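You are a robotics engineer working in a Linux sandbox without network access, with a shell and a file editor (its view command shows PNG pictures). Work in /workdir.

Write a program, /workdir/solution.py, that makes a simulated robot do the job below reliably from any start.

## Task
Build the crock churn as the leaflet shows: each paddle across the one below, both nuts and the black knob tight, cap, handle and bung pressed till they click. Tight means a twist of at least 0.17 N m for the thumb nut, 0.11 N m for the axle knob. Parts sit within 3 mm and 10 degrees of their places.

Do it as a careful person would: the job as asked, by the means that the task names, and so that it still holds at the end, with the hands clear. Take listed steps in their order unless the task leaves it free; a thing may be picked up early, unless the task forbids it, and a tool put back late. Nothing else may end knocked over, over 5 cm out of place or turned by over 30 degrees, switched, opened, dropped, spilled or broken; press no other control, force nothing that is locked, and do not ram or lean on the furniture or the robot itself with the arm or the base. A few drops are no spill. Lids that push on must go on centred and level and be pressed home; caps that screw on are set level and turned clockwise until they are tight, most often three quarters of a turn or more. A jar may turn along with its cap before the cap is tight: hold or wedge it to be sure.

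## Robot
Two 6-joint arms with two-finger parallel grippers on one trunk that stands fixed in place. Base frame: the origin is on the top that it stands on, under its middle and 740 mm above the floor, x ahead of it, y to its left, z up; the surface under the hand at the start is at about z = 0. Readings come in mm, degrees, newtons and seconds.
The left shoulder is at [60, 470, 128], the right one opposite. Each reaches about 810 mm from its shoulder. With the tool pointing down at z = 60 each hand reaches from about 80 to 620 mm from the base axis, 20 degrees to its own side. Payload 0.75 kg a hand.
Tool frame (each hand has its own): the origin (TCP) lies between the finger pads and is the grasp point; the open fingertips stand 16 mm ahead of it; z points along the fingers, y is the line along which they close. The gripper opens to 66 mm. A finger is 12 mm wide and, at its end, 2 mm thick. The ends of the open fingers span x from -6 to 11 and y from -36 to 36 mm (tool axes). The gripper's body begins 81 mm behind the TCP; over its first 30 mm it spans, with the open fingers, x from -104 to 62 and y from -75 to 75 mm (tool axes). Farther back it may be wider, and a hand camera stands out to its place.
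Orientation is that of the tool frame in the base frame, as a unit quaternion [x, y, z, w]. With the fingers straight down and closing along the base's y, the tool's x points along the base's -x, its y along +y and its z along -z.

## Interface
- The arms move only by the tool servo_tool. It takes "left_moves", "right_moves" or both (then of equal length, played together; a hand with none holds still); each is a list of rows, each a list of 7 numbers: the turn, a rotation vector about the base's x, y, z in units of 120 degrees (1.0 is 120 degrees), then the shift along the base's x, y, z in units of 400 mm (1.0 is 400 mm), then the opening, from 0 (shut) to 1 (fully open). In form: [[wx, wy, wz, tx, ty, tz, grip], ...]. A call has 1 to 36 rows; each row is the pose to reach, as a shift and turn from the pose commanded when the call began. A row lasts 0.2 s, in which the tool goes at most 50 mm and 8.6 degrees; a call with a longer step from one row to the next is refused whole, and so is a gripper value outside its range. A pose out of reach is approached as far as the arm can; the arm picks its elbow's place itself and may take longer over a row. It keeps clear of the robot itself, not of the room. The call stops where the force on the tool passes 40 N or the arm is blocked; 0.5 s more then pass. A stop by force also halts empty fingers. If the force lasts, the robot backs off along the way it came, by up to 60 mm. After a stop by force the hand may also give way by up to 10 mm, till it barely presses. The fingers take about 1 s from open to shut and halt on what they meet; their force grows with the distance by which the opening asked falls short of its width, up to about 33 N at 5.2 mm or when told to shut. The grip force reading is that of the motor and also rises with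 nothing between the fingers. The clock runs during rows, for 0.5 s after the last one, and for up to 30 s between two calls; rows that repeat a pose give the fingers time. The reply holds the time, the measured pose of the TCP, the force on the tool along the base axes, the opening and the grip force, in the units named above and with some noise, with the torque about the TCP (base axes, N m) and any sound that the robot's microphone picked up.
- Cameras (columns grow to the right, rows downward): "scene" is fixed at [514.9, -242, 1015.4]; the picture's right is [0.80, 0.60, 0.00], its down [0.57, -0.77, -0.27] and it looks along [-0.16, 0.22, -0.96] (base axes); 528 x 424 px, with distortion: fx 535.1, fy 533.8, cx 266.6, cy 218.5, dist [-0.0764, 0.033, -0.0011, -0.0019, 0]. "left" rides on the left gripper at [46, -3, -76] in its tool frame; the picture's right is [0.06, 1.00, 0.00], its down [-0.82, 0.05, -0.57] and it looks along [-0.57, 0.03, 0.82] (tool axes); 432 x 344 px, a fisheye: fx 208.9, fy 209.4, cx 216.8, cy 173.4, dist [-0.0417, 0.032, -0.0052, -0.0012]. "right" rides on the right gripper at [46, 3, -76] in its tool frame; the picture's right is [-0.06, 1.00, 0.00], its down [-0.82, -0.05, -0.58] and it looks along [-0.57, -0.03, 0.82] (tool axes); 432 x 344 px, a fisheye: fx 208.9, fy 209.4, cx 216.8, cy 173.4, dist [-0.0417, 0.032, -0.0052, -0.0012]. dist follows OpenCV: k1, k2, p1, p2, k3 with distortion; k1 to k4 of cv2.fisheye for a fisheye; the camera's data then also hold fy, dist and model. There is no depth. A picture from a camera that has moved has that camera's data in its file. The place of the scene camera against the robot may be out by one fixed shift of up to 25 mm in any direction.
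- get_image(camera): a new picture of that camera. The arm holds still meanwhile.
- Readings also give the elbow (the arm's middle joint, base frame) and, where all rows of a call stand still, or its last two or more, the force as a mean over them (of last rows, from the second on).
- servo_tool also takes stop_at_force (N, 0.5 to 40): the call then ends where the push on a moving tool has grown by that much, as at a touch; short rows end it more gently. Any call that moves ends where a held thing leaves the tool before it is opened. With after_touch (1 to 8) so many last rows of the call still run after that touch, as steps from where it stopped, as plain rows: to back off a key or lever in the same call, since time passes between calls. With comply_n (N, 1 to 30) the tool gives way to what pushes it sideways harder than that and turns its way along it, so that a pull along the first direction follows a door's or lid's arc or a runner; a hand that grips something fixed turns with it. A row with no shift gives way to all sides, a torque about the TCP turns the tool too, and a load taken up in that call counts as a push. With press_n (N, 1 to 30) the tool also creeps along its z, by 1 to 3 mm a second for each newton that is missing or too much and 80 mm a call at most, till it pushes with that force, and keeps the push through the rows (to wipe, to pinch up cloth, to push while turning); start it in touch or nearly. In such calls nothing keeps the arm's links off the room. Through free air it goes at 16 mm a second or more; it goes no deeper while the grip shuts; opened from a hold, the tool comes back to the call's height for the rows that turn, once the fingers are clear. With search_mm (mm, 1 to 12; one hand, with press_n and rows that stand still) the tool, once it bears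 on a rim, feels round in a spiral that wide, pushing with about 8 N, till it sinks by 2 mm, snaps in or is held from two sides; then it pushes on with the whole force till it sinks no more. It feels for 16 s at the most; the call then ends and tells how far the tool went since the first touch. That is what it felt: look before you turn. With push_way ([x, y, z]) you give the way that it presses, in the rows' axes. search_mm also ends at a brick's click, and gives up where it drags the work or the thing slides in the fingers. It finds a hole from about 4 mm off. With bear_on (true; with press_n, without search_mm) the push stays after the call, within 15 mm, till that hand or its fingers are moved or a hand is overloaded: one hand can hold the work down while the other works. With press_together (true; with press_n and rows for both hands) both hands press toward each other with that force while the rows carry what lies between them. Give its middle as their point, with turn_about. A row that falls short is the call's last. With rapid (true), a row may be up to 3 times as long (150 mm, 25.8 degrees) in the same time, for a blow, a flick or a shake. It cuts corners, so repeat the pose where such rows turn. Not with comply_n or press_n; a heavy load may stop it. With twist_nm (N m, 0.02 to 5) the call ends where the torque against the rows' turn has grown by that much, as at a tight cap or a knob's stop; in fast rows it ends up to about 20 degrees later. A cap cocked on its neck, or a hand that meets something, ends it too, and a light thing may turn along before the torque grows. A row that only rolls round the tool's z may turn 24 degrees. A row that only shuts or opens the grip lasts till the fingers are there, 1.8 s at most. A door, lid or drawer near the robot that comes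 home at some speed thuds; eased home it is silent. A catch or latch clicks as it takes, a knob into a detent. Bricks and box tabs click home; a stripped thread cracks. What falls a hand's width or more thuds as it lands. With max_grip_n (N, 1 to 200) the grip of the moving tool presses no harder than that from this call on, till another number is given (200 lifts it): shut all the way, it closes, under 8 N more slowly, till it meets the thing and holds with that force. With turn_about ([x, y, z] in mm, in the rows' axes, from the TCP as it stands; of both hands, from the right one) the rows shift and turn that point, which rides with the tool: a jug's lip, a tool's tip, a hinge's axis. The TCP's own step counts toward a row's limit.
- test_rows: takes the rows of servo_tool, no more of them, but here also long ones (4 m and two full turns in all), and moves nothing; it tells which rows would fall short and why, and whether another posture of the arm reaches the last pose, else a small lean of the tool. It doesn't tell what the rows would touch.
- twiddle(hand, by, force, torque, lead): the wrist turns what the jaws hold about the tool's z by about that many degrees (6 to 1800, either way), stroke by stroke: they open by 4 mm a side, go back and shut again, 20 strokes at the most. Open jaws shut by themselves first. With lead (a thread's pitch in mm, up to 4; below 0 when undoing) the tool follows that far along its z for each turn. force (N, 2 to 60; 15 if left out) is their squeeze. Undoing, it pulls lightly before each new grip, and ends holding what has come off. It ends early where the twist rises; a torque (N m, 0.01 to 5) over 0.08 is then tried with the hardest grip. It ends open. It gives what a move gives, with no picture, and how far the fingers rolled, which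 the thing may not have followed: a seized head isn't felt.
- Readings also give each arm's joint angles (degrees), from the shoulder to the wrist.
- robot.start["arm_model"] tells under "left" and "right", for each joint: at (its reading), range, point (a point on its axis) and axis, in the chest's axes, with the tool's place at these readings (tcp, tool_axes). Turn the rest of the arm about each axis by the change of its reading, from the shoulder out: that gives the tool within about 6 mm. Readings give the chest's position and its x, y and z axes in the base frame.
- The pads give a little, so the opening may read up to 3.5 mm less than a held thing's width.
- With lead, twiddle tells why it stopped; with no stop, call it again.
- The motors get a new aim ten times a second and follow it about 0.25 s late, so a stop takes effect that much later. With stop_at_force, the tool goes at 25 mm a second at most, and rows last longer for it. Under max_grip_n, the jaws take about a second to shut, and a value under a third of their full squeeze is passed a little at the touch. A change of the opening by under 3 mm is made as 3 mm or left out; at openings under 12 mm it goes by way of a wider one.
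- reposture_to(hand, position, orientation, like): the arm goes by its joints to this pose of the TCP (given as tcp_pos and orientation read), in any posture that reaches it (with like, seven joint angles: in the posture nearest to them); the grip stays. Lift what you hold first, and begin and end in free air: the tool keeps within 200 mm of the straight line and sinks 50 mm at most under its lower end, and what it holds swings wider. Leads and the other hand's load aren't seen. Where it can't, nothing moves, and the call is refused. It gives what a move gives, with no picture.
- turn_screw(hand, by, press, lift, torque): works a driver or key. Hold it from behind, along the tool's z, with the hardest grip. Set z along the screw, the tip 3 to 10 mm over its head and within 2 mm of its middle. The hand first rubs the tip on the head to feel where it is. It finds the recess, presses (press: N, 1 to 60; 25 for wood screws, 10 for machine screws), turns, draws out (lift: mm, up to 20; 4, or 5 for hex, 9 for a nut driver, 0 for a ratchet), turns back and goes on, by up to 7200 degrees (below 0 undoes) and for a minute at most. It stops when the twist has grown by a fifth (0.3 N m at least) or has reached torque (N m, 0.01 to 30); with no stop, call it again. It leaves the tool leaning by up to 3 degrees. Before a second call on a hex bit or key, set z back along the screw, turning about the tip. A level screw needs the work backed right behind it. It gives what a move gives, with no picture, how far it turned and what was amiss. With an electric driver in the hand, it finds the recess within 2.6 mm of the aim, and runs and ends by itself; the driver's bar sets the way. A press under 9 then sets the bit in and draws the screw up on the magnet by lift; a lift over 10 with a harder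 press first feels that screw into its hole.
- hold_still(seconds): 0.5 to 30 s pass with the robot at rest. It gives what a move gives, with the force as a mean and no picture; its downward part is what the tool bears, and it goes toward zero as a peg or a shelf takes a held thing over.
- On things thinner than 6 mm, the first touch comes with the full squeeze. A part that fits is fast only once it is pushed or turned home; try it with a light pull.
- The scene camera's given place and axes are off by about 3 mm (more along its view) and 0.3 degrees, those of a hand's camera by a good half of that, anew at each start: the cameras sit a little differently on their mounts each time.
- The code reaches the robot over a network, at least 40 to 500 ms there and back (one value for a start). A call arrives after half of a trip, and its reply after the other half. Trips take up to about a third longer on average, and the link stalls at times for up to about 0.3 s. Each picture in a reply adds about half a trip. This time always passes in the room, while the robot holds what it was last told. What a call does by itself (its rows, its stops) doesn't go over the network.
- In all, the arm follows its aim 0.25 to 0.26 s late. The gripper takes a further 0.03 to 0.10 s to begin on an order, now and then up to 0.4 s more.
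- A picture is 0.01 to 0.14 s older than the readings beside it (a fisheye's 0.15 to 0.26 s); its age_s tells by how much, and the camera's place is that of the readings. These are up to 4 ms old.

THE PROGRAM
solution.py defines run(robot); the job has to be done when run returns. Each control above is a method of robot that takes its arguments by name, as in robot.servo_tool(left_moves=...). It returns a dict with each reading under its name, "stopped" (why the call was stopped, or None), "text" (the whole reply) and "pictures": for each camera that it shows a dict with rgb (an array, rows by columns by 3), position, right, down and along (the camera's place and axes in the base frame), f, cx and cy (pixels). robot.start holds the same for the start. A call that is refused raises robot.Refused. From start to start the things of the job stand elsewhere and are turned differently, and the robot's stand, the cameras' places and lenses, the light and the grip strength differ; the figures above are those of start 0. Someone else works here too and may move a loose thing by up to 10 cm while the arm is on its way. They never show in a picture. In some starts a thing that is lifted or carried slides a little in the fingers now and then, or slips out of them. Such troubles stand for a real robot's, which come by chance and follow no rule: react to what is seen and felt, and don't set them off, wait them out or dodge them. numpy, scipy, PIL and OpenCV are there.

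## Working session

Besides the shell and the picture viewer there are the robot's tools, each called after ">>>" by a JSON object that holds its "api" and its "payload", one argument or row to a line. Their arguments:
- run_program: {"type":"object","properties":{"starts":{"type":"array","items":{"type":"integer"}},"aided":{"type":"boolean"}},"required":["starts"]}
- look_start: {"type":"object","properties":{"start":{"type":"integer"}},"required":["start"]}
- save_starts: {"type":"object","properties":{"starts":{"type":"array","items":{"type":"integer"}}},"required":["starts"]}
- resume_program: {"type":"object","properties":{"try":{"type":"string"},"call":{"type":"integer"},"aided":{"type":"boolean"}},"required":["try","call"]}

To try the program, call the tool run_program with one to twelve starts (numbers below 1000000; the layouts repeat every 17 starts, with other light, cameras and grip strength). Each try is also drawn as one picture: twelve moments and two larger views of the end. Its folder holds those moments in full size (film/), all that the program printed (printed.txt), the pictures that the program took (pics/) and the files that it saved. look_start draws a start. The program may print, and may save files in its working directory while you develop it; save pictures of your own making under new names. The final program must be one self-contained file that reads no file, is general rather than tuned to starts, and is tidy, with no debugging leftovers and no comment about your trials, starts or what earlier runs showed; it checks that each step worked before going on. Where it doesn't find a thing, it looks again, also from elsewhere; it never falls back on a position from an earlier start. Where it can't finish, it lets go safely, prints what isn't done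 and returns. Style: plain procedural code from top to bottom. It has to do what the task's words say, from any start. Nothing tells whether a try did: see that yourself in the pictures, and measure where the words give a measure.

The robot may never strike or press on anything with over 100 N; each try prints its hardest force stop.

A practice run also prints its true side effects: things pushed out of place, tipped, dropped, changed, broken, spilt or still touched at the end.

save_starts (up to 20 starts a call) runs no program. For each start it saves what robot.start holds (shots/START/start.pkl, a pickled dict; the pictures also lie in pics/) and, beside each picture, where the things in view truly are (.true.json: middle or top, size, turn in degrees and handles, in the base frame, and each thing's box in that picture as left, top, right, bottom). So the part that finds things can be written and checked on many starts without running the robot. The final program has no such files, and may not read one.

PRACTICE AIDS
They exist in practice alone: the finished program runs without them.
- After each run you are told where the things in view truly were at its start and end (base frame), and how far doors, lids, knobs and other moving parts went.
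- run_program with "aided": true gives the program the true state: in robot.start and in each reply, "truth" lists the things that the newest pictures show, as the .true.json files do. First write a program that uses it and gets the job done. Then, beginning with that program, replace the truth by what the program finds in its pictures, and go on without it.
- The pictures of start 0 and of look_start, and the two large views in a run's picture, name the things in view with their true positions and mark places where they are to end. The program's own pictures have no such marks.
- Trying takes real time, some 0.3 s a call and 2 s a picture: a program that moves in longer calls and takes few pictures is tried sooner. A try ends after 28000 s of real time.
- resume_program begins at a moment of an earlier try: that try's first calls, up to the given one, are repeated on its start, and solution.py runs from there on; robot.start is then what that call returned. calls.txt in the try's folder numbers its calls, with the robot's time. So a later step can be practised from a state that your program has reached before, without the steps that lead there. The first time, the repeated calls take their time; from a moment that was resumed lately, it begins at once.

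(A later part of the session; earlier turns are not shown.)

View /workdir/pics/a.png

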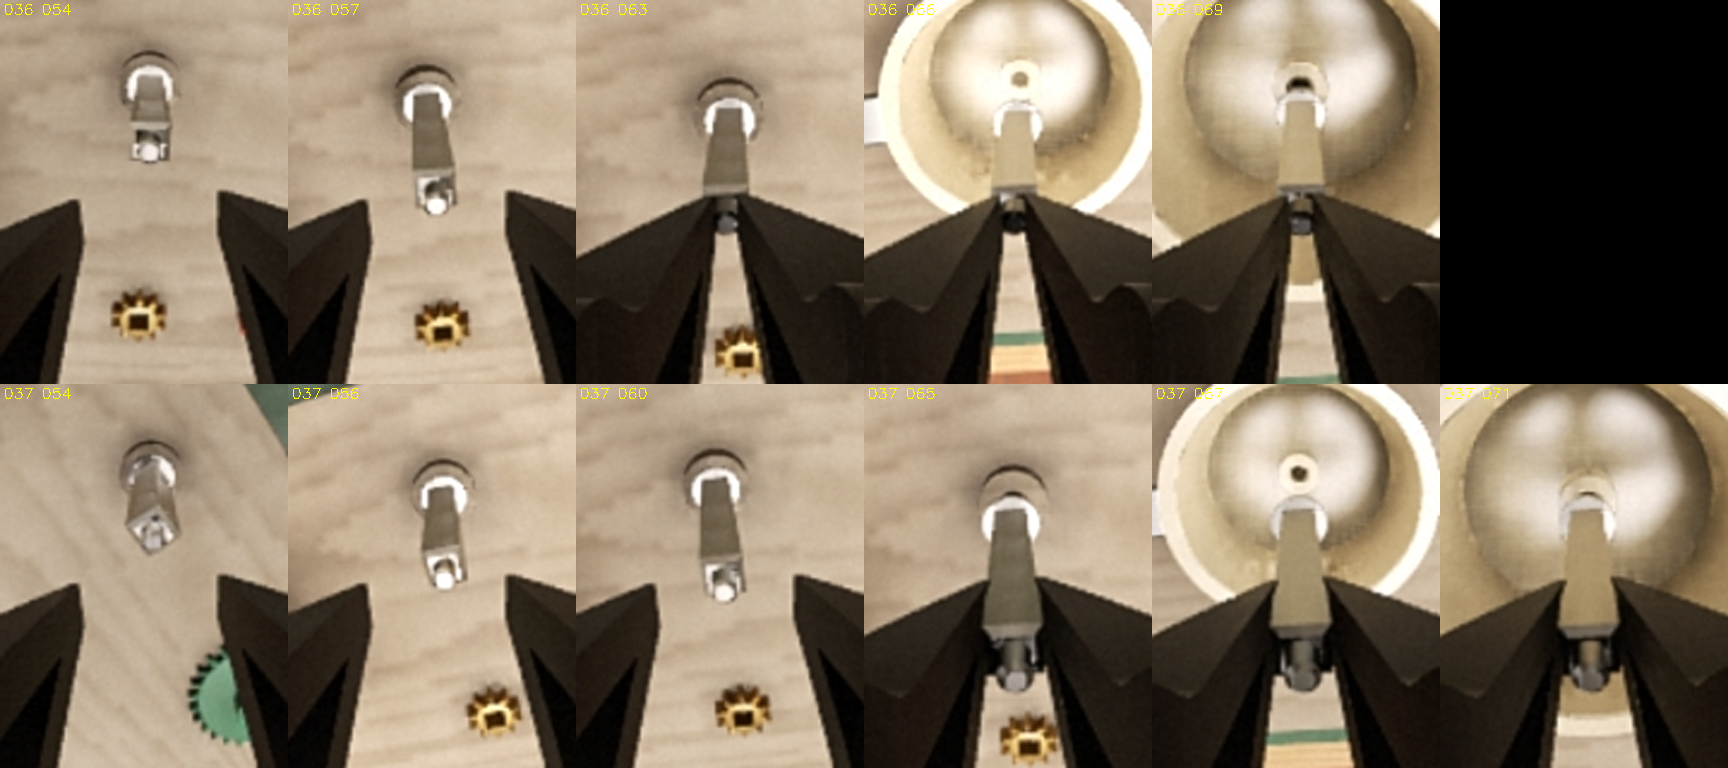

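```bash
cd /workdir; wc -l src/*.py; cat mk; cat dev/u.py; ls tries 2>/dev/null | tail -5; ls
```

```text
  203 src/10_motion.py
  236 src/20_vision.py
   55 src/30_shapes.py
  200 src/40_world.py
  240 src/50_plan.py
  242 src/60_grasp.py
  196 src/65_survey.py
  351 src/70_build.py
  118 src/80_run.py
 1841 total
#!/bin/sh
cd /workdir; cat src/*.py dev/truthworld.py dev/spy.py dev/h.py dev/$1.py > solution.py; python -m py_compile solution.py
_run=run
def _L(): return ' '.join('%s %.2f %s'%(t['name'],t.get('score',0),(inv(base())@where(t))[:3,3].round().astype(int).tolist()+[round(np.degrees(yaw_of(inv(base())@where(t))))]) for t in S['things'] if t['state']=='lying')
traced('survey',lambda r,*a:'cpu %.0f %s'%(time.process_time(),_L()))
traced('find_ground',lambda r,v:'%s board %s leaflet %s'%(r,B(where(part('board'))),B(where(part('leaflet')))))
traced('get_bearings',lambda r,v:'board %s leaflet %s'%(B(where(part('board'))),B(where(part('leaflet')))))
traced('look_at_seat',lambda r,j:'%.2f %s'%(r[0],B(where(r[1]))))
traced('calibrate',lambda r,h:'%s %.2f %s'%(h,r[1],np.degrees(S['x'][SLOT[h]:][:9]).round(1)))
traced('recover',lambda r,j,t,d:'%s finished %s'%((j['thing'] or {}).get('state'),j['finished']))
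traced('plan_way',lambda r,t,j:'%s %s cost %.0f %s'%(t['name'],r.get('hand'),r['cost'],'relay gap %.0f'%r['gap'] if 'spot' in r else ''))
_put_in=put_in; _recover=recover; _insist=insist
def loud(f):
    def g(*a):
        try: return f(*a)
        except Exception as e:
            tb=[x.name for x in traceback.extract_tb(e.__traceback__) if x.name not in('g',)]
            print('TROUBLE',repr(e) if not isinstance(e,Trouble) else e,'@',now(),'#%d'%(len(LOG)-1),'/'.join(tb),extra(S['reply'])); raise
    return g
put_in=loud(_put_in); recover=loud(_recover)
def insist(job,todo):
    print('-----',14-len(todo),job['name']); r=_insist(job,todo)
    if r and CK: S['todo']=todo[1:]; checkpoint(job['name'])
    return r
def run(robot):
    robot=Spy(robot)
    try:
        if robot.start['time_s']>0:
            S['robot']=robot; restore(robot); S['calls0']=0; todo=S['todo']
            for j in todo: j['finish']=globals()[j['finish']] if isinstance(j['finish'],str) else j['finish']
            while len(todo)>LEFT and insist(todo[0],todo): todo.pop(0)
            for h in HANDS: park(h)
        else: _run(robot)
        look('scene')
    except Exception: print(traceback.format_exc()); _print('CRASH',traceback.format_exc()[-300:])
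    finally: dump()
def checkpoint(tag):
    d={k:v for k,v in S.items() if k not in('robot',)}; d['todo']=[dict(j,finish=j['finish'].__name__) for j in d['todo']]
    n=max(i for i,x in enumerate(LOG) if 'left_tcp_pos' in x[2])
    pickle.dump(d,open('/workdir/ck/%s.pkl'%key(S['reply']),'wb')); print('== CHECKPOINT',tag,'call',n,'t',now())
CK=True; LEFT=0
traced('find_stud',lambda r,j:'%s'%part('crock')['pose'][:2,3])
__pycache__
ck
dev
lib0.py
mk
pics
runs
shots
show
solution.py
src
start0
sum
```

```bash
cd /workdir; cat src/10_motion.py src/50_plan.py
```

```text
from itertools import product

import numpy as np
from numpy.linalg import inv
import cv2
from scipy.spatial.transform import Rotation

HANDS = ('left', 'right')
UP = np.array([0., 0., 1.])
LINK_TO_TOOL = np.array([[0., 0, 1], [0, 1, 0], [-1, 0, 0]])
STICTION = np.radians([.33, .7, .45, .25, .2, .35])      # first guess of each joint's dead band
STIFFNESS = 160                                         # of shoulder and elbow, in N m a radian
S = {}                                                  # all that is known about this job


class Trouble(Exception):
    pass


def turn(w):
    return Rotation.from_rotvec(w).as_matrix()


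def rotvec(R):
    return Rotation.from_matrix(R).as_rotvec()


def about(axis, a):
    c, s = np.cos(a), np.sin(a)
    i, j = (axis + 1) % 3, (axis + 2) % 3
    R = np.eye(3)
    R[i, i], R[i, j], R[j, i], R[j, j] = c, -s, s, c
    return R


def wrap(a, period=2 * np.pi):
    return (a + period / 2) % period - period / 2


def norm(v):
    return float(np.linalg.norm(v))


def first(pair):
    return pair[0]


def new_arm(start, hand):
    model = start['arm_model'][hand]
    pts = np.array(model['point']) + start['chest position']
    tcp = np.array(model['tcp']) + start['chest position']
    S[hand] = dict(shoulder=pts[1], links=(norm(pts[3] - pts[1]), norm(pts[5] - pts[3]), norm(tcp - pts[5])),
                   grip=1., held=None, rest=None, lost=True, lag=np.column_stack([np.zeros(6), STICTION]),
                   lag_cov=np.array([np.diag([.015, d * .3]) ** 2 for d in STICTION]))
    S[hand]['q'] = S[hand]['aim'] = joints(hand, *read_pose(start, hand))


def read_pose(reply, hand):
    return np.array(reply[hand + '_tcp_pos'], float), Rotation.from_quat(reply[hand + '_orientation']).as_matrix()


def chain(hand, q):
    """Elbow, wrist, TCP and tool axes for the angles: azimuth, lift, bend, twist, pitch, roll."""
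    upper, fore, tool = S[hand]['links']
    R = about(2, q[0]) @ about(1, -q[1])
    elbow = S[hand]['shoulder'] + upper * R[:, 0]
    R = R @ about(1, q[2])
    wrist = elbow + fore * R[:, 0]
    R = R @ about(0, q[3]) @ about(1, q[4]) @ about(0, q[5])
    return elbow, wrist, wrist + tool * R[:, 0], R @ LINK_TO_TOOL


def joints(hand, p, R):
    """Inverse of chain; a place out of reach gives a straight arm."""
    upper, fore, tool = S[hand]['links']
    w = p - tool * R[:, 2] - S[hand]['shoulder']
    d = min(norm(w), upper + fore - 1e-3)
    azimuth = np.arctan2(w[1], w[0])
    lift = np.arctan2(w[2], np.hypot(w[0], w[1])) + np.arccos((upper ** 2 + d ** 2 - fore ** 2) / (2 * upper * d))
    bend = np.arccos((d ** 2 - upper ** 2 - fore ** 2) / (2 * upper * fore))
    W = (about(2, azimuth) @ about(1, bend - lift)).T @ R @ LINK_TO_TOOL.T
    return np.array([azimuth, lift, bend, np.arctan2(W[1, 0], -W[2, 0]), np.arccos(np.clip(W[0, 0], -1, 1)),
                     np.arctan2(W[0, 1], W[0, 2])])


def note(reply):
    S['reply'] = reply
    S['clicked'] = S.get('clicked') or any(word in str(reply.get('heard')) for word in ('click', 'snap'))
    for hand in HANDS:
        S[hand].update(q=joints(hand, *read_pose(reply, hand)), gap=reply[hand + '_finger_gap'])
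    return reply


def fell_short(reply):
    return bool(reply['stopped']) or any('out of reach' in key for key in reply)


def grips_it(hand):
    width = S[hand]['held']['shape']['width']
    return S[hand]['gap'] > max(width - 6, width / 3)


def send(hand, aims, grips=None, **options):
    """Play joint aims as rows, in as many calls as they need."""
    arm = S[hand]
    grips = [arm['grip']] * len(aims) if grips is None else grips
    rows, (p0, R0) = [], chain(hand, arm['aim'])[2:]
    for i, (aim, grip) in enumerate(zip(aims, grips)):
        p, R = chain(hand, aim)[2:]
        rows.append([*(rotvec(R @ R0.T) / np.radians(120)).tolist(), *((p - p0) / 400).tolist(), float(grip)])
        if i == len(aims) - 1 or len(rows) == 36 or np.abs(rows[-1][:6]).max() > .8:
            reply = note(S['robot'].servo_tool(**{hand + '_moves': rows}, **options))
            arm['aim'], arm['grip'], rows, p0, R0 = aim, grip, [], p, R
            if fell_short(reply):
                lose_aim(hand)
                break
    if arm['held'] and not grips_it(hand):
        raise Trouble('the %s slipped out of the fingers' % arm['held']['name'])
    return reply


def lose_aim(hand):
    """After a call that moved the aim by itself, it is known only roughly until the next reposture."""
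    S[hand].update(aim=S[hand]['q'].copy(), lost=True, rest=None)


def reposture(hand, q):
    """Go by the joints to q, in free air. From then on the commanded pose is known exactly."""
    arm = S[hand]
    aim = q + arm['lag'][:, 0]
    p, R = chain(hand, aim)[2:]
    reply = note(S['robot'].reposture_to(hand=hand, position=p.tolist(), orientation=Rotation.from_matrix(R).as_quat().tolist()))
    arm['aim'], arm['lost'], arm['rest'] = aim, False, None
    if fell_short(reply):
        lose_aim(hand)
    return reply


def learn_lag(hand, lag, way, travel):
    """A moving joint trails its aim by an offset plus a dead band; keep both up to date."""
    arm = S[hand]
    if np.abs(lag - arm['lag'][:, 0] - way * arm['lag'][:, 1]).max() > np.radians(2.2):
        return
    for j in range(6):
        cov = arm['lag_cov'][j]
        cov += np.diag([2e-4 + (.003, .04, .04, .003, .005, .003)[j] * travel, 1e-4 + .002 * travel]) ** 2
        if way[j]:
            H = np.array([1., way[j]])
            gain = cov @ H / (H @ cov @ H + 1.6e-3 ** 2)
            arm['lag'][j] += gain * (lag[j] - H @ arm['lag'][j])
            cov -= np.outer(gain, H @ cov)
    arm['lag'][:, 0] = np.clip(arm['lag'][:, 0], -.045, .045)
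    arm['lag'][:, 1] = np.clip(arm['lag'][:, 1], .3 * STICTION, 2 * STICTION)


def follow(hand, path, learn=True, grip=None, shift=0., **options):
    """Take the joints along a path, leading each by its dead band in the way it is to go, then ease the lead."""
    arm = S[hand]
    start = arm['q']
    lead, at, way, aims, arm['rest'] = arm['aim'] - start + shift, start.copy(), np.zeros(6), [], None
    for q in path:
        moves = np.abs(q - at) > np.radians([.03, .03, .05, .1, .1, .15])
        way[moves] = np.sign(q - at)[moves]
        at[moves] = q[moves]
        lead[moves] = (arm['lag'][:, 0] + way * arm['lag'][:, 1])[moves]
        aims.append(at + lead)
    aims = spaced(hand, aims)
    aims += aims[-1:] * 2 + [aims[-1] - .7 * way * arm['lag'][:, 1]]
    reply = send(hand, aims, None if grip is None else [grip] * len(aims), **options)
    if learn and not arm['lost']:
        learn_lag(hand, aims[-2] - arm['q'], way * (np.abs(arm['q'] - start) > np.array([.012, .012, .012, .004, .004, .004])), np.abs(path[-1] - start)[1:3].max())
    return reply


def spaced(hand, aims):
    """Put in more rows where a step would be too long."""
    out, last = [], S[hand]['aim']
    for aim in aims:
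        (p0, R0), (p1, R1) = chain(hand, last)[2:], chain(hand, aim)[2:]
        n = int(max(norm(p1 - p0) / 46, np.degrees(norm(rotvec(R1 @ R0.T))) / 8.2)) + 1
        out += [last + (aim - last) * (i + 1) / n for i in range(n)]
        last = aim
    return out


def eased(n):
    parts = np.ones(n) if n < 3 else np.r_[.5, np.ones(n - 1), .5]
    return np.cumsum(parts) / parts.sum()


def line(hand, q0, q1, step):
    """Joint path that takes the TCP straight from q0 to q1, easing in and out."""
    (p0, R0), (p1, R1) = chain(hand, q0)[2:], chain(hand, q1)[2:]
    swing = max(abs(q1[5] - q0[5] - q1[0] + q0[0]), norm(rotvec(R1 @ R0.T)))
    n = int(max(norm(p1 - p0) / step, np.degrees(swing) / 7.5)) + 1
    return [joints(hand, p0 + f * (p1 - p0), chain(hand, q0 + f * (q1 - q0))[3]) for f in eased(n)]


def arc(hand, q0, q1, step):
    """Joint path on which all joints turn evenly."""
    ends = [chain(hand, q0 + f * (q1 - q0))[2:] for f in np.linspace(0, 1, 7)]
    n = max(max(norm(b[0] - a[0]) / step, np.degrees(norm(rotvec(b[1] @ a[1].T))) / 7.5) for a, b in zip(ends, ends[1:]))
    return [q0 + f * (q1 - q0) for f in eased(int(6 * n) + 1)]


# ---------------------------------------------------------------- planning and moving

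PINCH = np.array([2.5, 0, 10])                         # where the pads meet a thing, in the tool's axes
TIP = np.array([3.7, 0, 16])                           # the middle of the shut fingertips
GRIPPER = np.array([(x, y, -81) for x in np.linspace(-104, 62, 9) for y in np.linspace(-1, 1, 7) * (75 if abs(x) < 30 else 42)]
                   + [(x, y, z) for x, z in ((40, -66), (64, -72)) for y in (-22, 0, 22)])


def hand_points(gap):
    """Points on the outside of fingers, gripper and camera, in the tool's axes."""
    cuts = np.array([(16, -1.5, 8.5, 2.5), (-20, -15, 16, 18), (-34, -21, 27, 36), (-55, -29, 27, 42)])
    cuts = np.vstack([np.linspace(a, b, n, endpoint=False) for a, b, n in zip(cuts, cuts[1:], (8, 2, 2))] + [cuts[-1]])
    pts = [(x, s * (gap / 2 + y), z) for z, x0, x1, w in cuts for x in (x0, (x0 + x1) / 2, x1) for y in (1, w) for s in (-1, 1)]
    return np.vstack([pts, GRIPPER])


def bulk(shape):
    return shape.get('bulk') or shape['solids'] + shape.get('unseen', [])


def distance(solids, P):
    """How far each of the points P is from the solids."""
    out = []
    for s in solids:
        d = P[:, :2] - s['at']
        if 'r' in s:
            r = np.hypot(*d.T)
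            side = np.maximum(r - s['r'], s['bore'] - r if s['bore'] else -99)
        else:
            e = np.abs(d) - s['half']
            side = np.hypot(*np.maximum(e, 0).T) + np.minimum(e.max(1), 0)
        over = np.maximum(P[:, 2] - s['z'][1], s.get('under', -999) - P[:, 2])
        if 'slope' in s:
            over = np.maximum(over, (P[:, 2] - s['slope'] * (d[:, 1] + s['half'][1])) / np.hypot(1, s['slope']))
        out.append(np.hypot(np.maximum(side, 0), np.maximum(over, 0)) + np.minimum(np.maximum(side, over), 0))
    return np.min(out, 0)


def obstacles(but=None, near=None, below=999):
    """The solids of all that stands about, each blocking the space so far below it too; with near, only those round
    that pose that rise over it."""
    world = []
    for thing in S['things']:
        if thing['state'] in ('lying', 'built', 'fixed') and thing is not but:
            W, solids = where(thing), bulk(thing['shape'])
            if near is not None:
                close = norm((W - near)[:2, 3]) < 170 + thing['shape']['size']
                solids = [s for s in solids if close and W[2, 3] + s['z'][1] > near[2, 3] + 1]
            world += [([dict(s, under=s['z'][0] - below) for s in solids], inv(W))] if solids else []
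    return world


def room(P, world):
    """The least distance from the points P to the obstacles."""
    return min([distance(solids, apply(U, P)).min() for solids, U in world] + [99])


def body_points(thing):
    pts = []
    for s in bulk(thing['shape']):
        edge = ring(s['r'], s['z'][0], *s['at']) if 'r' in s else frame(*s['half'], s['z'][0], *s['at'])
        pts.append(edge[::4, :3])
    return np.vstack(pts)


def link_room(hand, q):
    """How far the links stay from the leaflet."""
    q = q + flex(hand, q)
    elbow, wrist = chain(hand, q)[:2]
    shoulder, tilt = S[hand]['shoulder'], q[1] + .197
    knee = shoulder + 300 * np.array([np.cos(tilt) * np.cos(q[0]), np.cos(tilt) * np.sin(q[0]), np.sin(tilt)])
    side = 35 * np.array([-np.sin(q[0]), np.cos(q[0]), 0])
    P = np.vstack([np.linspace(shoulder, knee, 31)[10:] + i * side for i in (-1, 0, 1)] + [np.linspace(elbow, wrist, 16)])
    return distance(bulk(SHAPES['leaflet']), apply(inv(where(part('leaflet'))), P)).min() - 29


def arm_room(hand, q):
    """How far the arm stays from the leaflet and the robot's post; below zero also where a joint would be near its end."""
    ends = np.degrees([q[1] - .2, q[2] - .2, q[4] - .2, 2.18 - q[4], 1.9 - abs(q[3]), 2.95 - abs(q[5])]).min()
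    if ends < 0:
        return ends
    return min(link_room(hand, q), np.hypot(*apply(pose(*chain(hand, q)[2:]), GRIPPER)[:, :2].T).min() - 36)


def guarded(hand, path):
    """The path, unless it would take the arm into the leaflet."""
    if min(link_room(hand, q) for q in path) < min(-2, link_room(hand, S[hand]['q']) - 2):
        raise Trouble('the %s arm cannot get there past the leaflet' % hand)
    return path


def can_reach(hand, T):
    q = joints(hand, T[:3, 3], T[:3, :3])
    return arm_room(hand, q) > 0


def raised(T, dz):
    return flat(z=dz) @ T


def grasp(shape, jaws, lean):
    """A thing's pose in the tool's axes, with the jaws closing along jaws and the fingers leaning about that line."""
    drop = (16 - PINCH[2]) * np.cos(lean) + (8.5 - PINCH[0]) * abs(np.sin(lean))
    R = pointing(jaws - np.pi / 2, lean)
    return inv(pose(np.r_[shape.get('at', (0, 0)), shape['floor'] + 2 + drop] - R @ PINCH, R))


def go(hand, T, step=40, **how):
    return follow(hand, guarded(hand, line(hand, S[hand]['q'], reading_for(hand, T), step)), **how)


def heading(hand, P):
    return np.arctan2(*(P - S[hand]['shoulder'])[1::-1])


def pointing(toward, lean):
    """The tool's axes with the fingers down and leaning out that way, its camera on the near side."""
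    return about(2, toward) @ about(1, np.pi - lean)


def lifted_clear(hand, T, height=0, points=TIP[None]):
    """T raised till all the points are over the height; leaned and drawn in as far as the arm needs for that."""
    toward = np.r_[(T[:3, 3] - S[hand]['shoulder'])[:2], 0]
    toward /= norm(toward)
    for lean in np.radians([0, 6, 12, 18, 24, 30]):
        U = pose(T[:3, 3], turn(lean * np.cross(toward, UP)) @ T[:3, :3])
        U = raised(U, max(0, height - apply(U, points)[:, 2].min()))
        if can_reach(hand, U):
            break
    return U


def rise(hand, height, step=10):
    go(hand, lifted_clear(hand, raised(tool(hand), height)), step, learn=False)


def travel(hand, T, grip=None):
    """Take the hand to T over everything that stands in between."""
    arm, world, T = S[hand], obstacles(), lifted_clear(hand, T)
    points = hand_points(arm['gap'] if grip is None else max(arm['gap'], 66 * grip))
    if arm['held']:
        points = np.vstack([points, apply(arm['held']['pose'], body_points(arm['held']))])
    now = tool(hand)
    need = min(18, room(apply(now, points), world) - 2, room(apply(T, points), world) - 2)
    spare = min(16, arm_room(hand, arm['q']), arm_room(hand, reading_for(hand, T))) - 1
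    for height in range(0, 260, 20):
        q0, q1 = [reading_for(hand, lifted_clear(hand, U, height, points)) for U in (now, T)]
        across = arc(hand, q0, q1, 40)
        P = np.vstack([apply(tool(hand, q), points) for q in across])
        if (room(P, world) > max(need, min(18, height / 6)) and min(arm_room(hand, q) for q in across) > spare
                and P[:, 2].min() > min(board()[2, 3] + 15, apply(T, points)[:, 2].min() - 1)):
            break
    end = reading_for(hand, T)
    path = across if np.abs(q0 - arm['q']).max() < .01 else line(hand, arm['q'], q0, 30) + across
    if np.abs(end - q1).max() > .01:
        path = path + line(hand, q1, end, 25)
    if arm['lost']:
        if np.abs(q0 - arm['q']).max() > .01:
            follow(hand, line(hand, arm['q'], q0, 30))
        reposture(hand, arm['q'])
        return travel(hand, T, grip)
    if fell_short(follow(hand, guarded(hand, path), grip=grip)):
        raise Trouble('the %s arm was stopped on its way' % hand)
    if norm((tool(hand) - T)[:3, 3]) > 14:
        reposture(hand, end)


def resting(hand):
    """The readings at which a dip will leave the joints."""
    arm = S[hand]
    return arm['q'].copy() if arm['rest'] is None else arm['aim'] + arm['rest']


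def wrist_for(hand, T, point):
    """Readings that put a point of the tool where T has it, with azimuth and bend left as they stand."""
    q, free = resting(hand), [1, 3, 4, 5]

    def miss(q):
        U = tool(hand, q)
        return np.r_[apply(U, point) - apply(T, point), 50 * rotvec(U[:3, :3] @ T[:3, :3].T)[2]]
    for _ in range(3):
        J = np.column_stack([(miss(q + e) - miss(q)) / 1e-5 for e in np.eye(6)[free] * 1e-5])
        q[free] -= np.linalg.solve(J.T @ J + np.eye(4), J.T @ miss(q))
    return q


def lifted(hand, q, height):
    """q with the whole arm swung up about the shoulder by that height."""
    return q + np.eye(6)[1] * height / norm((chain(hand, q)[2] - S[hand]['shoulder'])[:2])


def dip(hand, T, point, height=0., step=3, free=True):
    """Swing the arm about its shoulder till a point of the tool is so high over its place in T. The other joints
    shake loose meanwhile and come to rest at steady offsets from their aims, so this is the finest move there is."""
    arm = S[hand]
    rest, goal, end = arm['rest'], wrist_for(hand, T, point), arm['q'].copy()
    end[1] = lifted(hand, goal, height)[1]
    reply = follow(hand, arc(hand, arm['q'], end, step), learn=free, shift=(goal - resting(hand)) * (0, 0, 0, 1, 1, 1))
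    if not arm['lost']:
        now = arm['q'] - arm['aim']
        arm['rest'] = rest if not free else now if rest is None else .4 * rest + .6 * now
    return reply


def settle(hand, T, point, height, step=10):
    """Stand so high over T that a dip ends there, with the last millimetres left to the wrist."""
    arm = S[hand]
    for _ in range(3):
        goal = lifted(hand, reading_for(hand, T), height + 8)
        if arm['rest'] is None:
            follow(hand, guarded(hand, line(hand, arm['q'], goal, step)))
        elif norm(apart(tool(hand, wrist_for(hand, T, point)), T)[3:]) > np.radians(1.2):
            back = lifted(hand, goal, 8) - (np.sign(goal[0] - arm['q'][0]) * .012, 0, .015, 0, 0, 0)
            follow(hand, [back] * 2 + arc(hand, back, goal, 6))
        else:
            return
        dip(hand, T, point, height)


def lower(hand, T):
    """Dip till the pads are at T, and again where the arm has stuck short of it."""
    for _ in range(3):
        dip(hand, T, PINCH, step=5)
        if (tool(hand) - T)[2, 3] < 1.8:
            return


def set_jaws(hand, gap, **how):
    send(hand, [S[hand]['aim']], [min(gap / 66, 1.)], **how)


def parking(hand):
    return pose(S[hand]['shoulder'] * (1, 1.05, 0) + (310, 0, 300), about(1, np.pi))


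def park(hand):
    if norm((tool(hand) - parking(hand))[:3, 3]) > 40:
        travel(hand, parking(hand))
```

```bash
cd /workdir; cat src/60_grasp.py src/80_run.py
```

```text
# ---------------------------------------------------------------- choosing a grasp, taking up and setting down

SLIP = np.array([2, .4, 2, .03, .08, .08])             # how far a thing may sit from where the fingers were set on it


def leans_to(most, step=6):
    return np.radians([0] + [s * a for a in range(step, most + 1, step) for s in (1, -1)])


def clear_of(shape):
    """How far above their grasp the fingers are clear of a thing."""
    return shape['top'] + 3 - shape['floor']


def pose_cost(hand, T, points, world, lift):
    """What it costs to have the tool at T and to lift it from there; inf where that cannot be."""
    qs = [joints(hand, T[:3, 3] + dz * UP, T[:3, :3]) for dz in (0, lift)]
    spare = min(arm_room(hand, q) for q in qs)
    clear = room(apply(T, points), world) if spare > 0 else 0
    if clear < 2:
        return np.inf
    return np.degrees(np.arccos(min(-T[2, 2], 1))) + 40 / min(clear, 12) + 300 / min(spare + 2, 26) + 2 * qs[0][5] ** 2 + max(0, 45 - np.degrees(qs[0][2])) ** 2 / 25


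def jaws_free(shape, G, gap):
    """How far the fingers stay from the other parts of the thing that they grip."""
    return distance(shape['beside'], apply(inv(G), hand_points(gap)[:60])).min() if 'beside' in shape else 99


def grasp_costs(hand, thing, shape, W, gap, lift, leans, falls=(0,), shove=False, below=999):
    """What each grasp of a thing at W costs, by jaws and lean, and how far above W the hand has to stay.
    With shove, the closing fingers may turn the thing."""
    world, points = obstacles(thing, W, below), hand_points(gap)
    costs = np.full((len(shape['jaws']), len(leans)), np.inf)
    stays = np.zeros(costs.shape)
    for i, j in np.ndindex(costs.shape):
        G = grasp(shape, np.radians(shape['jaws'][i]), leans[j])
        T = W @ inv(G)
        if not can_reach(hand, raised(T, falls[-1])) or apply(inv(G), points)[:, 2].min() < shape['floor'] + 1:
            continue
        shut = jaws_free(shape, G, shape['width'])
        free = jaws_free(shape, G, gap) if shove else shut
        for fall in falls if free > (2 if shove else .3) else ():
            costs[i, j] = pose_cost(hand, raised(T, fall), points, world, lift - fall) + fall / 4 + 12 / (2 + min(free, 6)) + 10 * (shut < 0)
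            stays[i, j] = fall
            if np.isfinite(costs[i, j]):
                break
    return costs, stays


def plan_direct(thing, W, job):
    """The best hand and grasp for taking a thing from W straight to its seat."""
    shape, ways, leans = SHAPES[job['name']], [dict(cost=np.inf)], leans_to(job['lean'])
    jaws = np.array(shape['jaws'])
    turns = jaws[None] - jaws[:, None]
    for hand in HANDS:
        if hand not in job['costs']:
            job['costs'][hand] = grasp_costs(hand, thing, shape, seat(job), shape['width'] + 8, job['clear'] + 22, leans, job['falls'])
        put, stays = job['costs'][hand]
        if np.isfinite(put.min()):
            take = grasp_costs(hand, thing, shape, W, shape['width'] + 18, 45, leans)[0]
            total = take[:, None] + put[None] + np.where(turns % (shape['period'] or 1), np.inf, 0)[..., None]
            i, k, j = np.unravel_index(total.argmin(), total.shape)
            ways.append(dict(cost=total[i, k, j], hand=hand, shape=shape, grasp=grasp(shape, np.radians(jaws[i]), leans[j]),
                             gap=shape['width'] + 18, turn=np.radians(turns[i, k]), fall=stays[k, j]))
    return min(ways, key=lambda way: way['cost'])


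def on_board(W, margin=0):
    return all(np.abs((inv(where(part('board'))) @ W)[:2, 3]) < BOARD - margin)


def arm_length(job, P):
    """How far the places P are from the nearest shoulder whose hand can do the job."""
    return np.min([np.linalg.norm(P - S[h]['shoulder'], axis=-1) + 999 * np.isinf(job['costs'][h][0].min()) for h in HANDS], 0)


def free_spots(thing, job, hand):
    """Places on the board, or on the plate while that lies there, from which a thing is easily brought to its seat."""
    grid = tiles(where(part('board')), BOARD - max(thing['shape']['size'], 35), 5)
    free = np.min([distance(solids, apply(U, grid)) for solids, U in obstacles(thing)], 0) - thing['shape']['size']
    far, spots = np.linalg.norm(grid - S[hand]['shoulder'], axis=1), []
    for k in np.argsort(np.maximum(arm_length(job, grid), 500) + np.maximum(far, 540) - np.minimum(free, 40)):
        if free[k] > 15 and len(spots) < 6 and all(norm(grid[k] - p) > 25 for p in spots):
            spots.append(grid[k])
    plate = part('plate')
    return spots + [apply(where(plate), (x, 0, 10)) for x in (-48, 48) if plate['state'] == 'lying' and plate is not thing]


def plan_spot(thing, job, hand, G):
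    """Where to set down a thing that is held as G, so that it can be taken up well; and what that costs."""
    shape, points, puts = thing['shape'], hand_points(thing['shape']['width'] + 14), []
    for p in free_spots(thing, job, hand):
        world, here = obstacles(thing, pose(p)), []
        for yaw in np.radians(ANY):
            spot = flat(*p, yaw)
            if room(apply(spot, body_points(thing)), world) > 12:
                here.append((pose_cost(hand, spot @ inv(G), points, world, 45), spot))
        puts += sorted(here, key=first)[:3 if shape['period'] else 1]
    puts = [(cost / 3 + min(plan_direct(thing, spot, job)['cost'], arm_length(job, spot[:3, 3])), spot) for cost, spot in puts if np.isfinite(cost)]
    return min(puts + [(np.inf, None)], key=first)


def turned_free(shape, G):
    """A grasp after the closing fingers have turned the thing till they are clear of its other parts."""
    turns = sorted(np.radians(range(-60, 61, 3)), key=abs)
    return next((G @ flat(yaw=a) for a in turns if jaws_free(shape, G @ flat(yaw=a), shape['width']) > 0), G)


def holds(thing):
    """How a thing may be held, with the opening for it, in groups; the later ones are for tight corners."""
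    shape = thing['shape']
    groups = [[(shape, 66 if 'beside' in shape else shape['width'] + 22)], [(shape, shape['width'] + 10)]]
    return groups + [[(dict(shape, **end), end['width'] + 9) for end in shape.get('ends', [])]]


def plan_relay(thing, job):
    """The easiest grasp of a thing by any hand, however it leans, for moving it to a better spot. As a last resort,
    the hand reaches in under the plate, with just the room that it needs to hover there."""
    ways, leans = [dict(cost=np.inf)], leans_to(54, 3)
    for below, group in product((999, clear_of(thing['shape']) + 17), holds(thing)):
        for (shape, gap), hand in product(group, HANDS):
            take = grasp_costs(hand, thing, shape, where(thing), gap, 45, leans, shove=True, below=below)[0]
            i, j = np.unravel_index(take.argmin(), take.shape)
            if np.isfinite(take[i, j]):
                G = grasp(shape, np.radians(shape['jaws'][i]), leans[j])
                cost, spot = plan_spot(thing, job, hand, turned_free(shape, G))
                ways.append(dict(cost=take[i, j] + cost, hand=hand, shape=shape, grasp=G, gap=gap, spot=spot))
        if any(np.isfinite(way['cost']) for way in ways):
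            break
    return min(ways, key=lambda way: way['cost'])


def use(hand):
    """Get the other arm out of the way."""
    park(HANDS[1 - HANDS.index(hand)])


def look_at(P, hands=HANDS, least=150):
    """Take a picture of the place P with a hand's camera, from as near as is safe and past the churn if that can be."""
    ways, world, points = [], obstacles(), hand_points(66)
    churn = [(t['shape']['solids'] + t['shape'].get('unseen', []), inv(where(t))) for t in S['things'] if t['state'] == 'built']
    for hand, swing, lean, rise in product(hands, np.radians(range(-90, 91, 30)), np.radians([0, 15, 30]), (0, 30, 60, 100)):
        R = pointing(heading(hand, P) + swing, lean)
        sight, mount = R @ (-.34, 0, .94), R @ S[hand]['mount'][:3, 3]
        eye = P + sight * (max(least, P[2] + 50) + rise + mount[2] - P[2]) / sight[2]
        T = pose(eye - mount, R)
        if can_reach(hand, T) and room(apply(T, points), world) > 15:
            far = np.abs(reading_for(hand, T) - S[hand]['q']).max()
            hidden = P[2] < 30 and any(shaded(solids, apply(U, [P]), apply(U, eye))[0] for solids, U in churn)
            ways.append((pose_cost(hand, T, points, world, 0) + rise / 3 + 5 * far + 60 * hidden, hand, T))
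    if not ways:
        raise Trouble('no hand can look there')
    _, hand, T = min(ways, key=first)
    use(hand)
    travel(hand, T, grip=1.)
    return dict(look(hand), place=P)


def find_again(thing, hand, radius, span):
    if not see_lying(look(hand), thing, radius, span):
        raise Trouble('the %s is not where it was' % thing['name'])


def mind_held(view, thing, spread):
    if see_held(view, thing, spread) < GOOD:
        raise Trouble('the %s cannot be made out in the fingers' % thing['name'])


def out_from_under(thing, way):
    """Where the plate hangs over a thing or over the hand that takes it: the shift that brings both into the open."""
    W, world = where(thing), obstacles(thing)
    P = apply(W, np.vstack([body_points(thing), apply(inv(way['grasp']), hand_points(way['gap']))]))
    if room(P, world) >= min(room(P, obstacles(thing, below=30)), 10):
        return np.zeros(3)
    away = (W - base())[:3, 3]
    return max((away * f for f in np.linspace(0, 1, 17)), key=lambda shift: min(room(P + shift + 30 * UP, world), 12))


def close_on(thing, way):
    """From above a thing: go down round it, shut the fingers and lift it a little."""
    hand, shape, G = way['hand'], way['shape'], way['grasp']
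    settle(hand, where(thing) @ inv(G), PINCH, clear_of(shape), 15)
    find_again(thing, hand, 6, 6)
    for stand in S['things']:
        if stand['name'] == STANDS.get(thing['name']) and norm((where(stand) - where(thing))[:3, 3]) < 30:
            stand['pose'] = thing['pose']
    T = where(thing) @ inv(G)
    settle(hand, T, PINCH, clear_of(shape))
    lower(hand, T)
    G = inv(tool(hand)) @ where(thing)
    set_jaws(hand, 0)
    if abs(S[hand]['gap'] + 1.5 - shape['width']) > 4:
        raise Trouble('the fingers missed the %s' % thing['name'])
    G[1, 3] -= apply(G, np.r_[shape.get('at', (0, 0)), shape['floor'] + 8])[1]
    thing.update(state='held', hand=hand, shape=shape, origin=where(thing), pose=turned_free(shape, G))
    S[hand]['held'] = thing
    go(hand, lifted_clear(hand, raised(T, 30)), 10)


def take_up(thing, way):
    """Take a thing up; false if it turns out to lie otherwise than the grasp was planned for."""
    hand, shape, planned, aside = way['hand'], way['shape'], where(thing), out_from_under(thing, way)
    T = pose(aside) @ planned @ inv(way['grasp'])
    use(hand)
    travel(hand, raised(T, max(45, clear_of(shape) + 15)), grip=way['gap'] / 66)
    find_again(thing, hand, 25, 180 if shape['size'] < 40 else 20)
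    moved = apart(planned, where(thing))
    if norm(moved[:2]) > 15 or abs(moved[5]) > np.radians(10):
        return False
    try:
        close_on(thing, way)
    finally:
        if aside.any():
            go(hand, raised(T, 30), 10)
    mind_held(look(hand), thing, SLIP)
    return True


def let_go(thing, state, W, gap):
    hand = thing['hand']
    set_jaws(hand, gap)
    S[hand]['held'] = None
    thing.update(state=state, shape=SHAPES[thing['name']], pose=inv(base() if state == 'built' else board()) @ W)


def set_down(thing, job, spot):
    """Lay a held thing where it is best taken up again; failing that, on the given spot."""
    hand = thing['hand']
    if norm((where(thing) - seat(job))[:2, 3]) < 20 and height_of(thing, job) < job['clear'] + 15:
        rise(hand, job['clear'] + 20 - height_of(thing, job), 8)
    cost, best = plan_spot(thing, job, hand, thing['pose'])
    spot = best if np.isfinite(cost) and thing['name'] != 'shaft' else spot
    travel(hand, raised(spot, 25) @ inv(thing['pose']))
    see_held(look(hand), thing, SLIP)
    go(hand, raised(spot, 4) @ inv(thing['pose']), 10)
    go(hand, raised(spot, -3) @ inv(thing['pose']), 3, learn=False)
    W = where(thing)
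    let_go(thing, 'lying', flat(W[0, 3], W[1, 3], spot[2, 3], yaw_of(W)), thing['shape']['width'] + 14)
    rise(hand, 40, 12)


# ---------------------------------------------------------------- the whole job, and what to do when a step fails

def free_hands(job):
    """Put down or let go of what the hands have, and lift them clear."""
    for hand in HANDS:
        arm, thing = S[hand], S[hand]['held']
        if thing and grips_it(hand):
            set_down(thing, job, thing['origin'])
        elif thing:
            arm['held'], thing['state'] = None, 'lying'
        if tool(hand)[2, 3] < 220:
            set_jaws(hand, max(arm['gap'], SHAPES[job['name']]['width'] + 10) * (arm['gap'] > 3), max_grip_n=200)
            rise(hand, 45)


def look_at_seat(job):
    """The best match of the part on its seat, at any height, with its score."""
    home = as_built(job)
    view = inspect(home, HANDS, 190)
    things = [dict(home, pose=raised(home['pose'], height)) for height in np.arange(0, job['entry'] + 5, 5)]
    return max(((see_built(view, thing, np.array([1.5, 1.5, 2.5, .05, .05, .15])), thing) for thing in things), key=first)


def recover(job, todo, doubt_arms):
    """After trouble, find out where the part has got to: onto its seat, or somewhere on the board."""
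    thing = job['thing'] or {}
    hand = thing.get('hand')
    was_held = thing.get('state') == 'held' and grips_it(hand)
    if was_held and thing['name'] == 'shaft':
        return rise(hand, 20)
    free_hands(job)
    if doubt_arms:
        for side in HANDS:
            calibrate(side)
    if was_held or not thing:
        return
    thing['state'] = 'lying'
    S['things'] = [t for t in S['things'] if t is not thing]
    score, found = look_at_seat(job) if hand else (0, None)
    if score < SURE + .15:
        survey(todo)
        others = lying(job['name'])
        if score < GOOD or len(others) == [j['name'] for j in todo].count(job['name']) and min(t['score'] for t in others) > score:
            job['finished'] = False
            return
    job['thing'] = dict(found, hand=hand)
    S['things'].append(job['thing'])
    resumable = job['finish'] in (screw_home, press_home) and is_home(found, job, job['level'] + 2)
    if not is_home(found, job):
        job['finished'] = False
    if not (resumable or is_home(found, job)):
        job['thing'].update(state='lying', pose=inv(board()) @ upright(where(found), where(found)[2, 3]))


def put_in(job, todo):
    """Fetch a job's part, put it in and check it; a part that is on its seat already is only finished."""
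    if job['thing'] is None or job['thing']['state'] == 'lying':
        if not lying(job['name']):
            survey(todo)
        if not lying(job['name']):
            raise Trouble('the %s cannot be found' % job['name'])
        if job['name'] == 'nut':
            find_stud(job)
        fetch(job)
    thing = job['thing']
    if thing['state'] == 'held':
        engage(thing, job)
    if not job['finished'] and (thing['state'] == 'held' or job['finish'] in (screw_home, press_home)):
        job['finish'](thing, job)
    job['finished'] = True
    check(thing, job)


def insist(job, todo):
    """Do a job, with a few fresh tries after trouble; true if it is done."""
    for attempt in range(8):
        try:
            if attempt:
                recover(job, todo, attempt == 3)
            put_in(job, todo)
            return True
        except (Trouble, S['robot'].Refused) as trouble:
            print('Trouble with the %s: %s.' % (job['name'], trouble))
    return False


def withdraw(job):
    """Leave the hands empty and clear. What cannot be put back is lowered where it is till it touches."""
    try:
        free_hands(job)
    except (Trouble, S['robot'].Refused):
        for hand in HANDS:
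            thing, S[hand]['held'] = S[hand]['held'], None
            if thing:
                go(hand, raised(tool(hand), (board() - where(thing))[2, 3]), 8, learn=False, stop_at_force=20)
                let_go(thing, 'lying', where(thing), 66)
                rise(hand, 60)


def run(robot):
    S.clear()
    S['robot'], todo = robot, jobs()
    for hand in HANDS:
        new_arm(robot.start, hand)
    note(robot.start)
    try:
        get_bearings(robot.start)
        while todo and insist(todo[0], todo):
            todo.pop(0)
        if todo:
            withdraw(todo[0])
        for hand in HANDS:
            park(hand)
    except (Trouble, robot.Refused) as trouble:
        print('Stopped: %s.' % trouble)
    print('Not done: %s.' % ', '.join(job['name'] for job in todo) if todo else 'The churn is built.')
```

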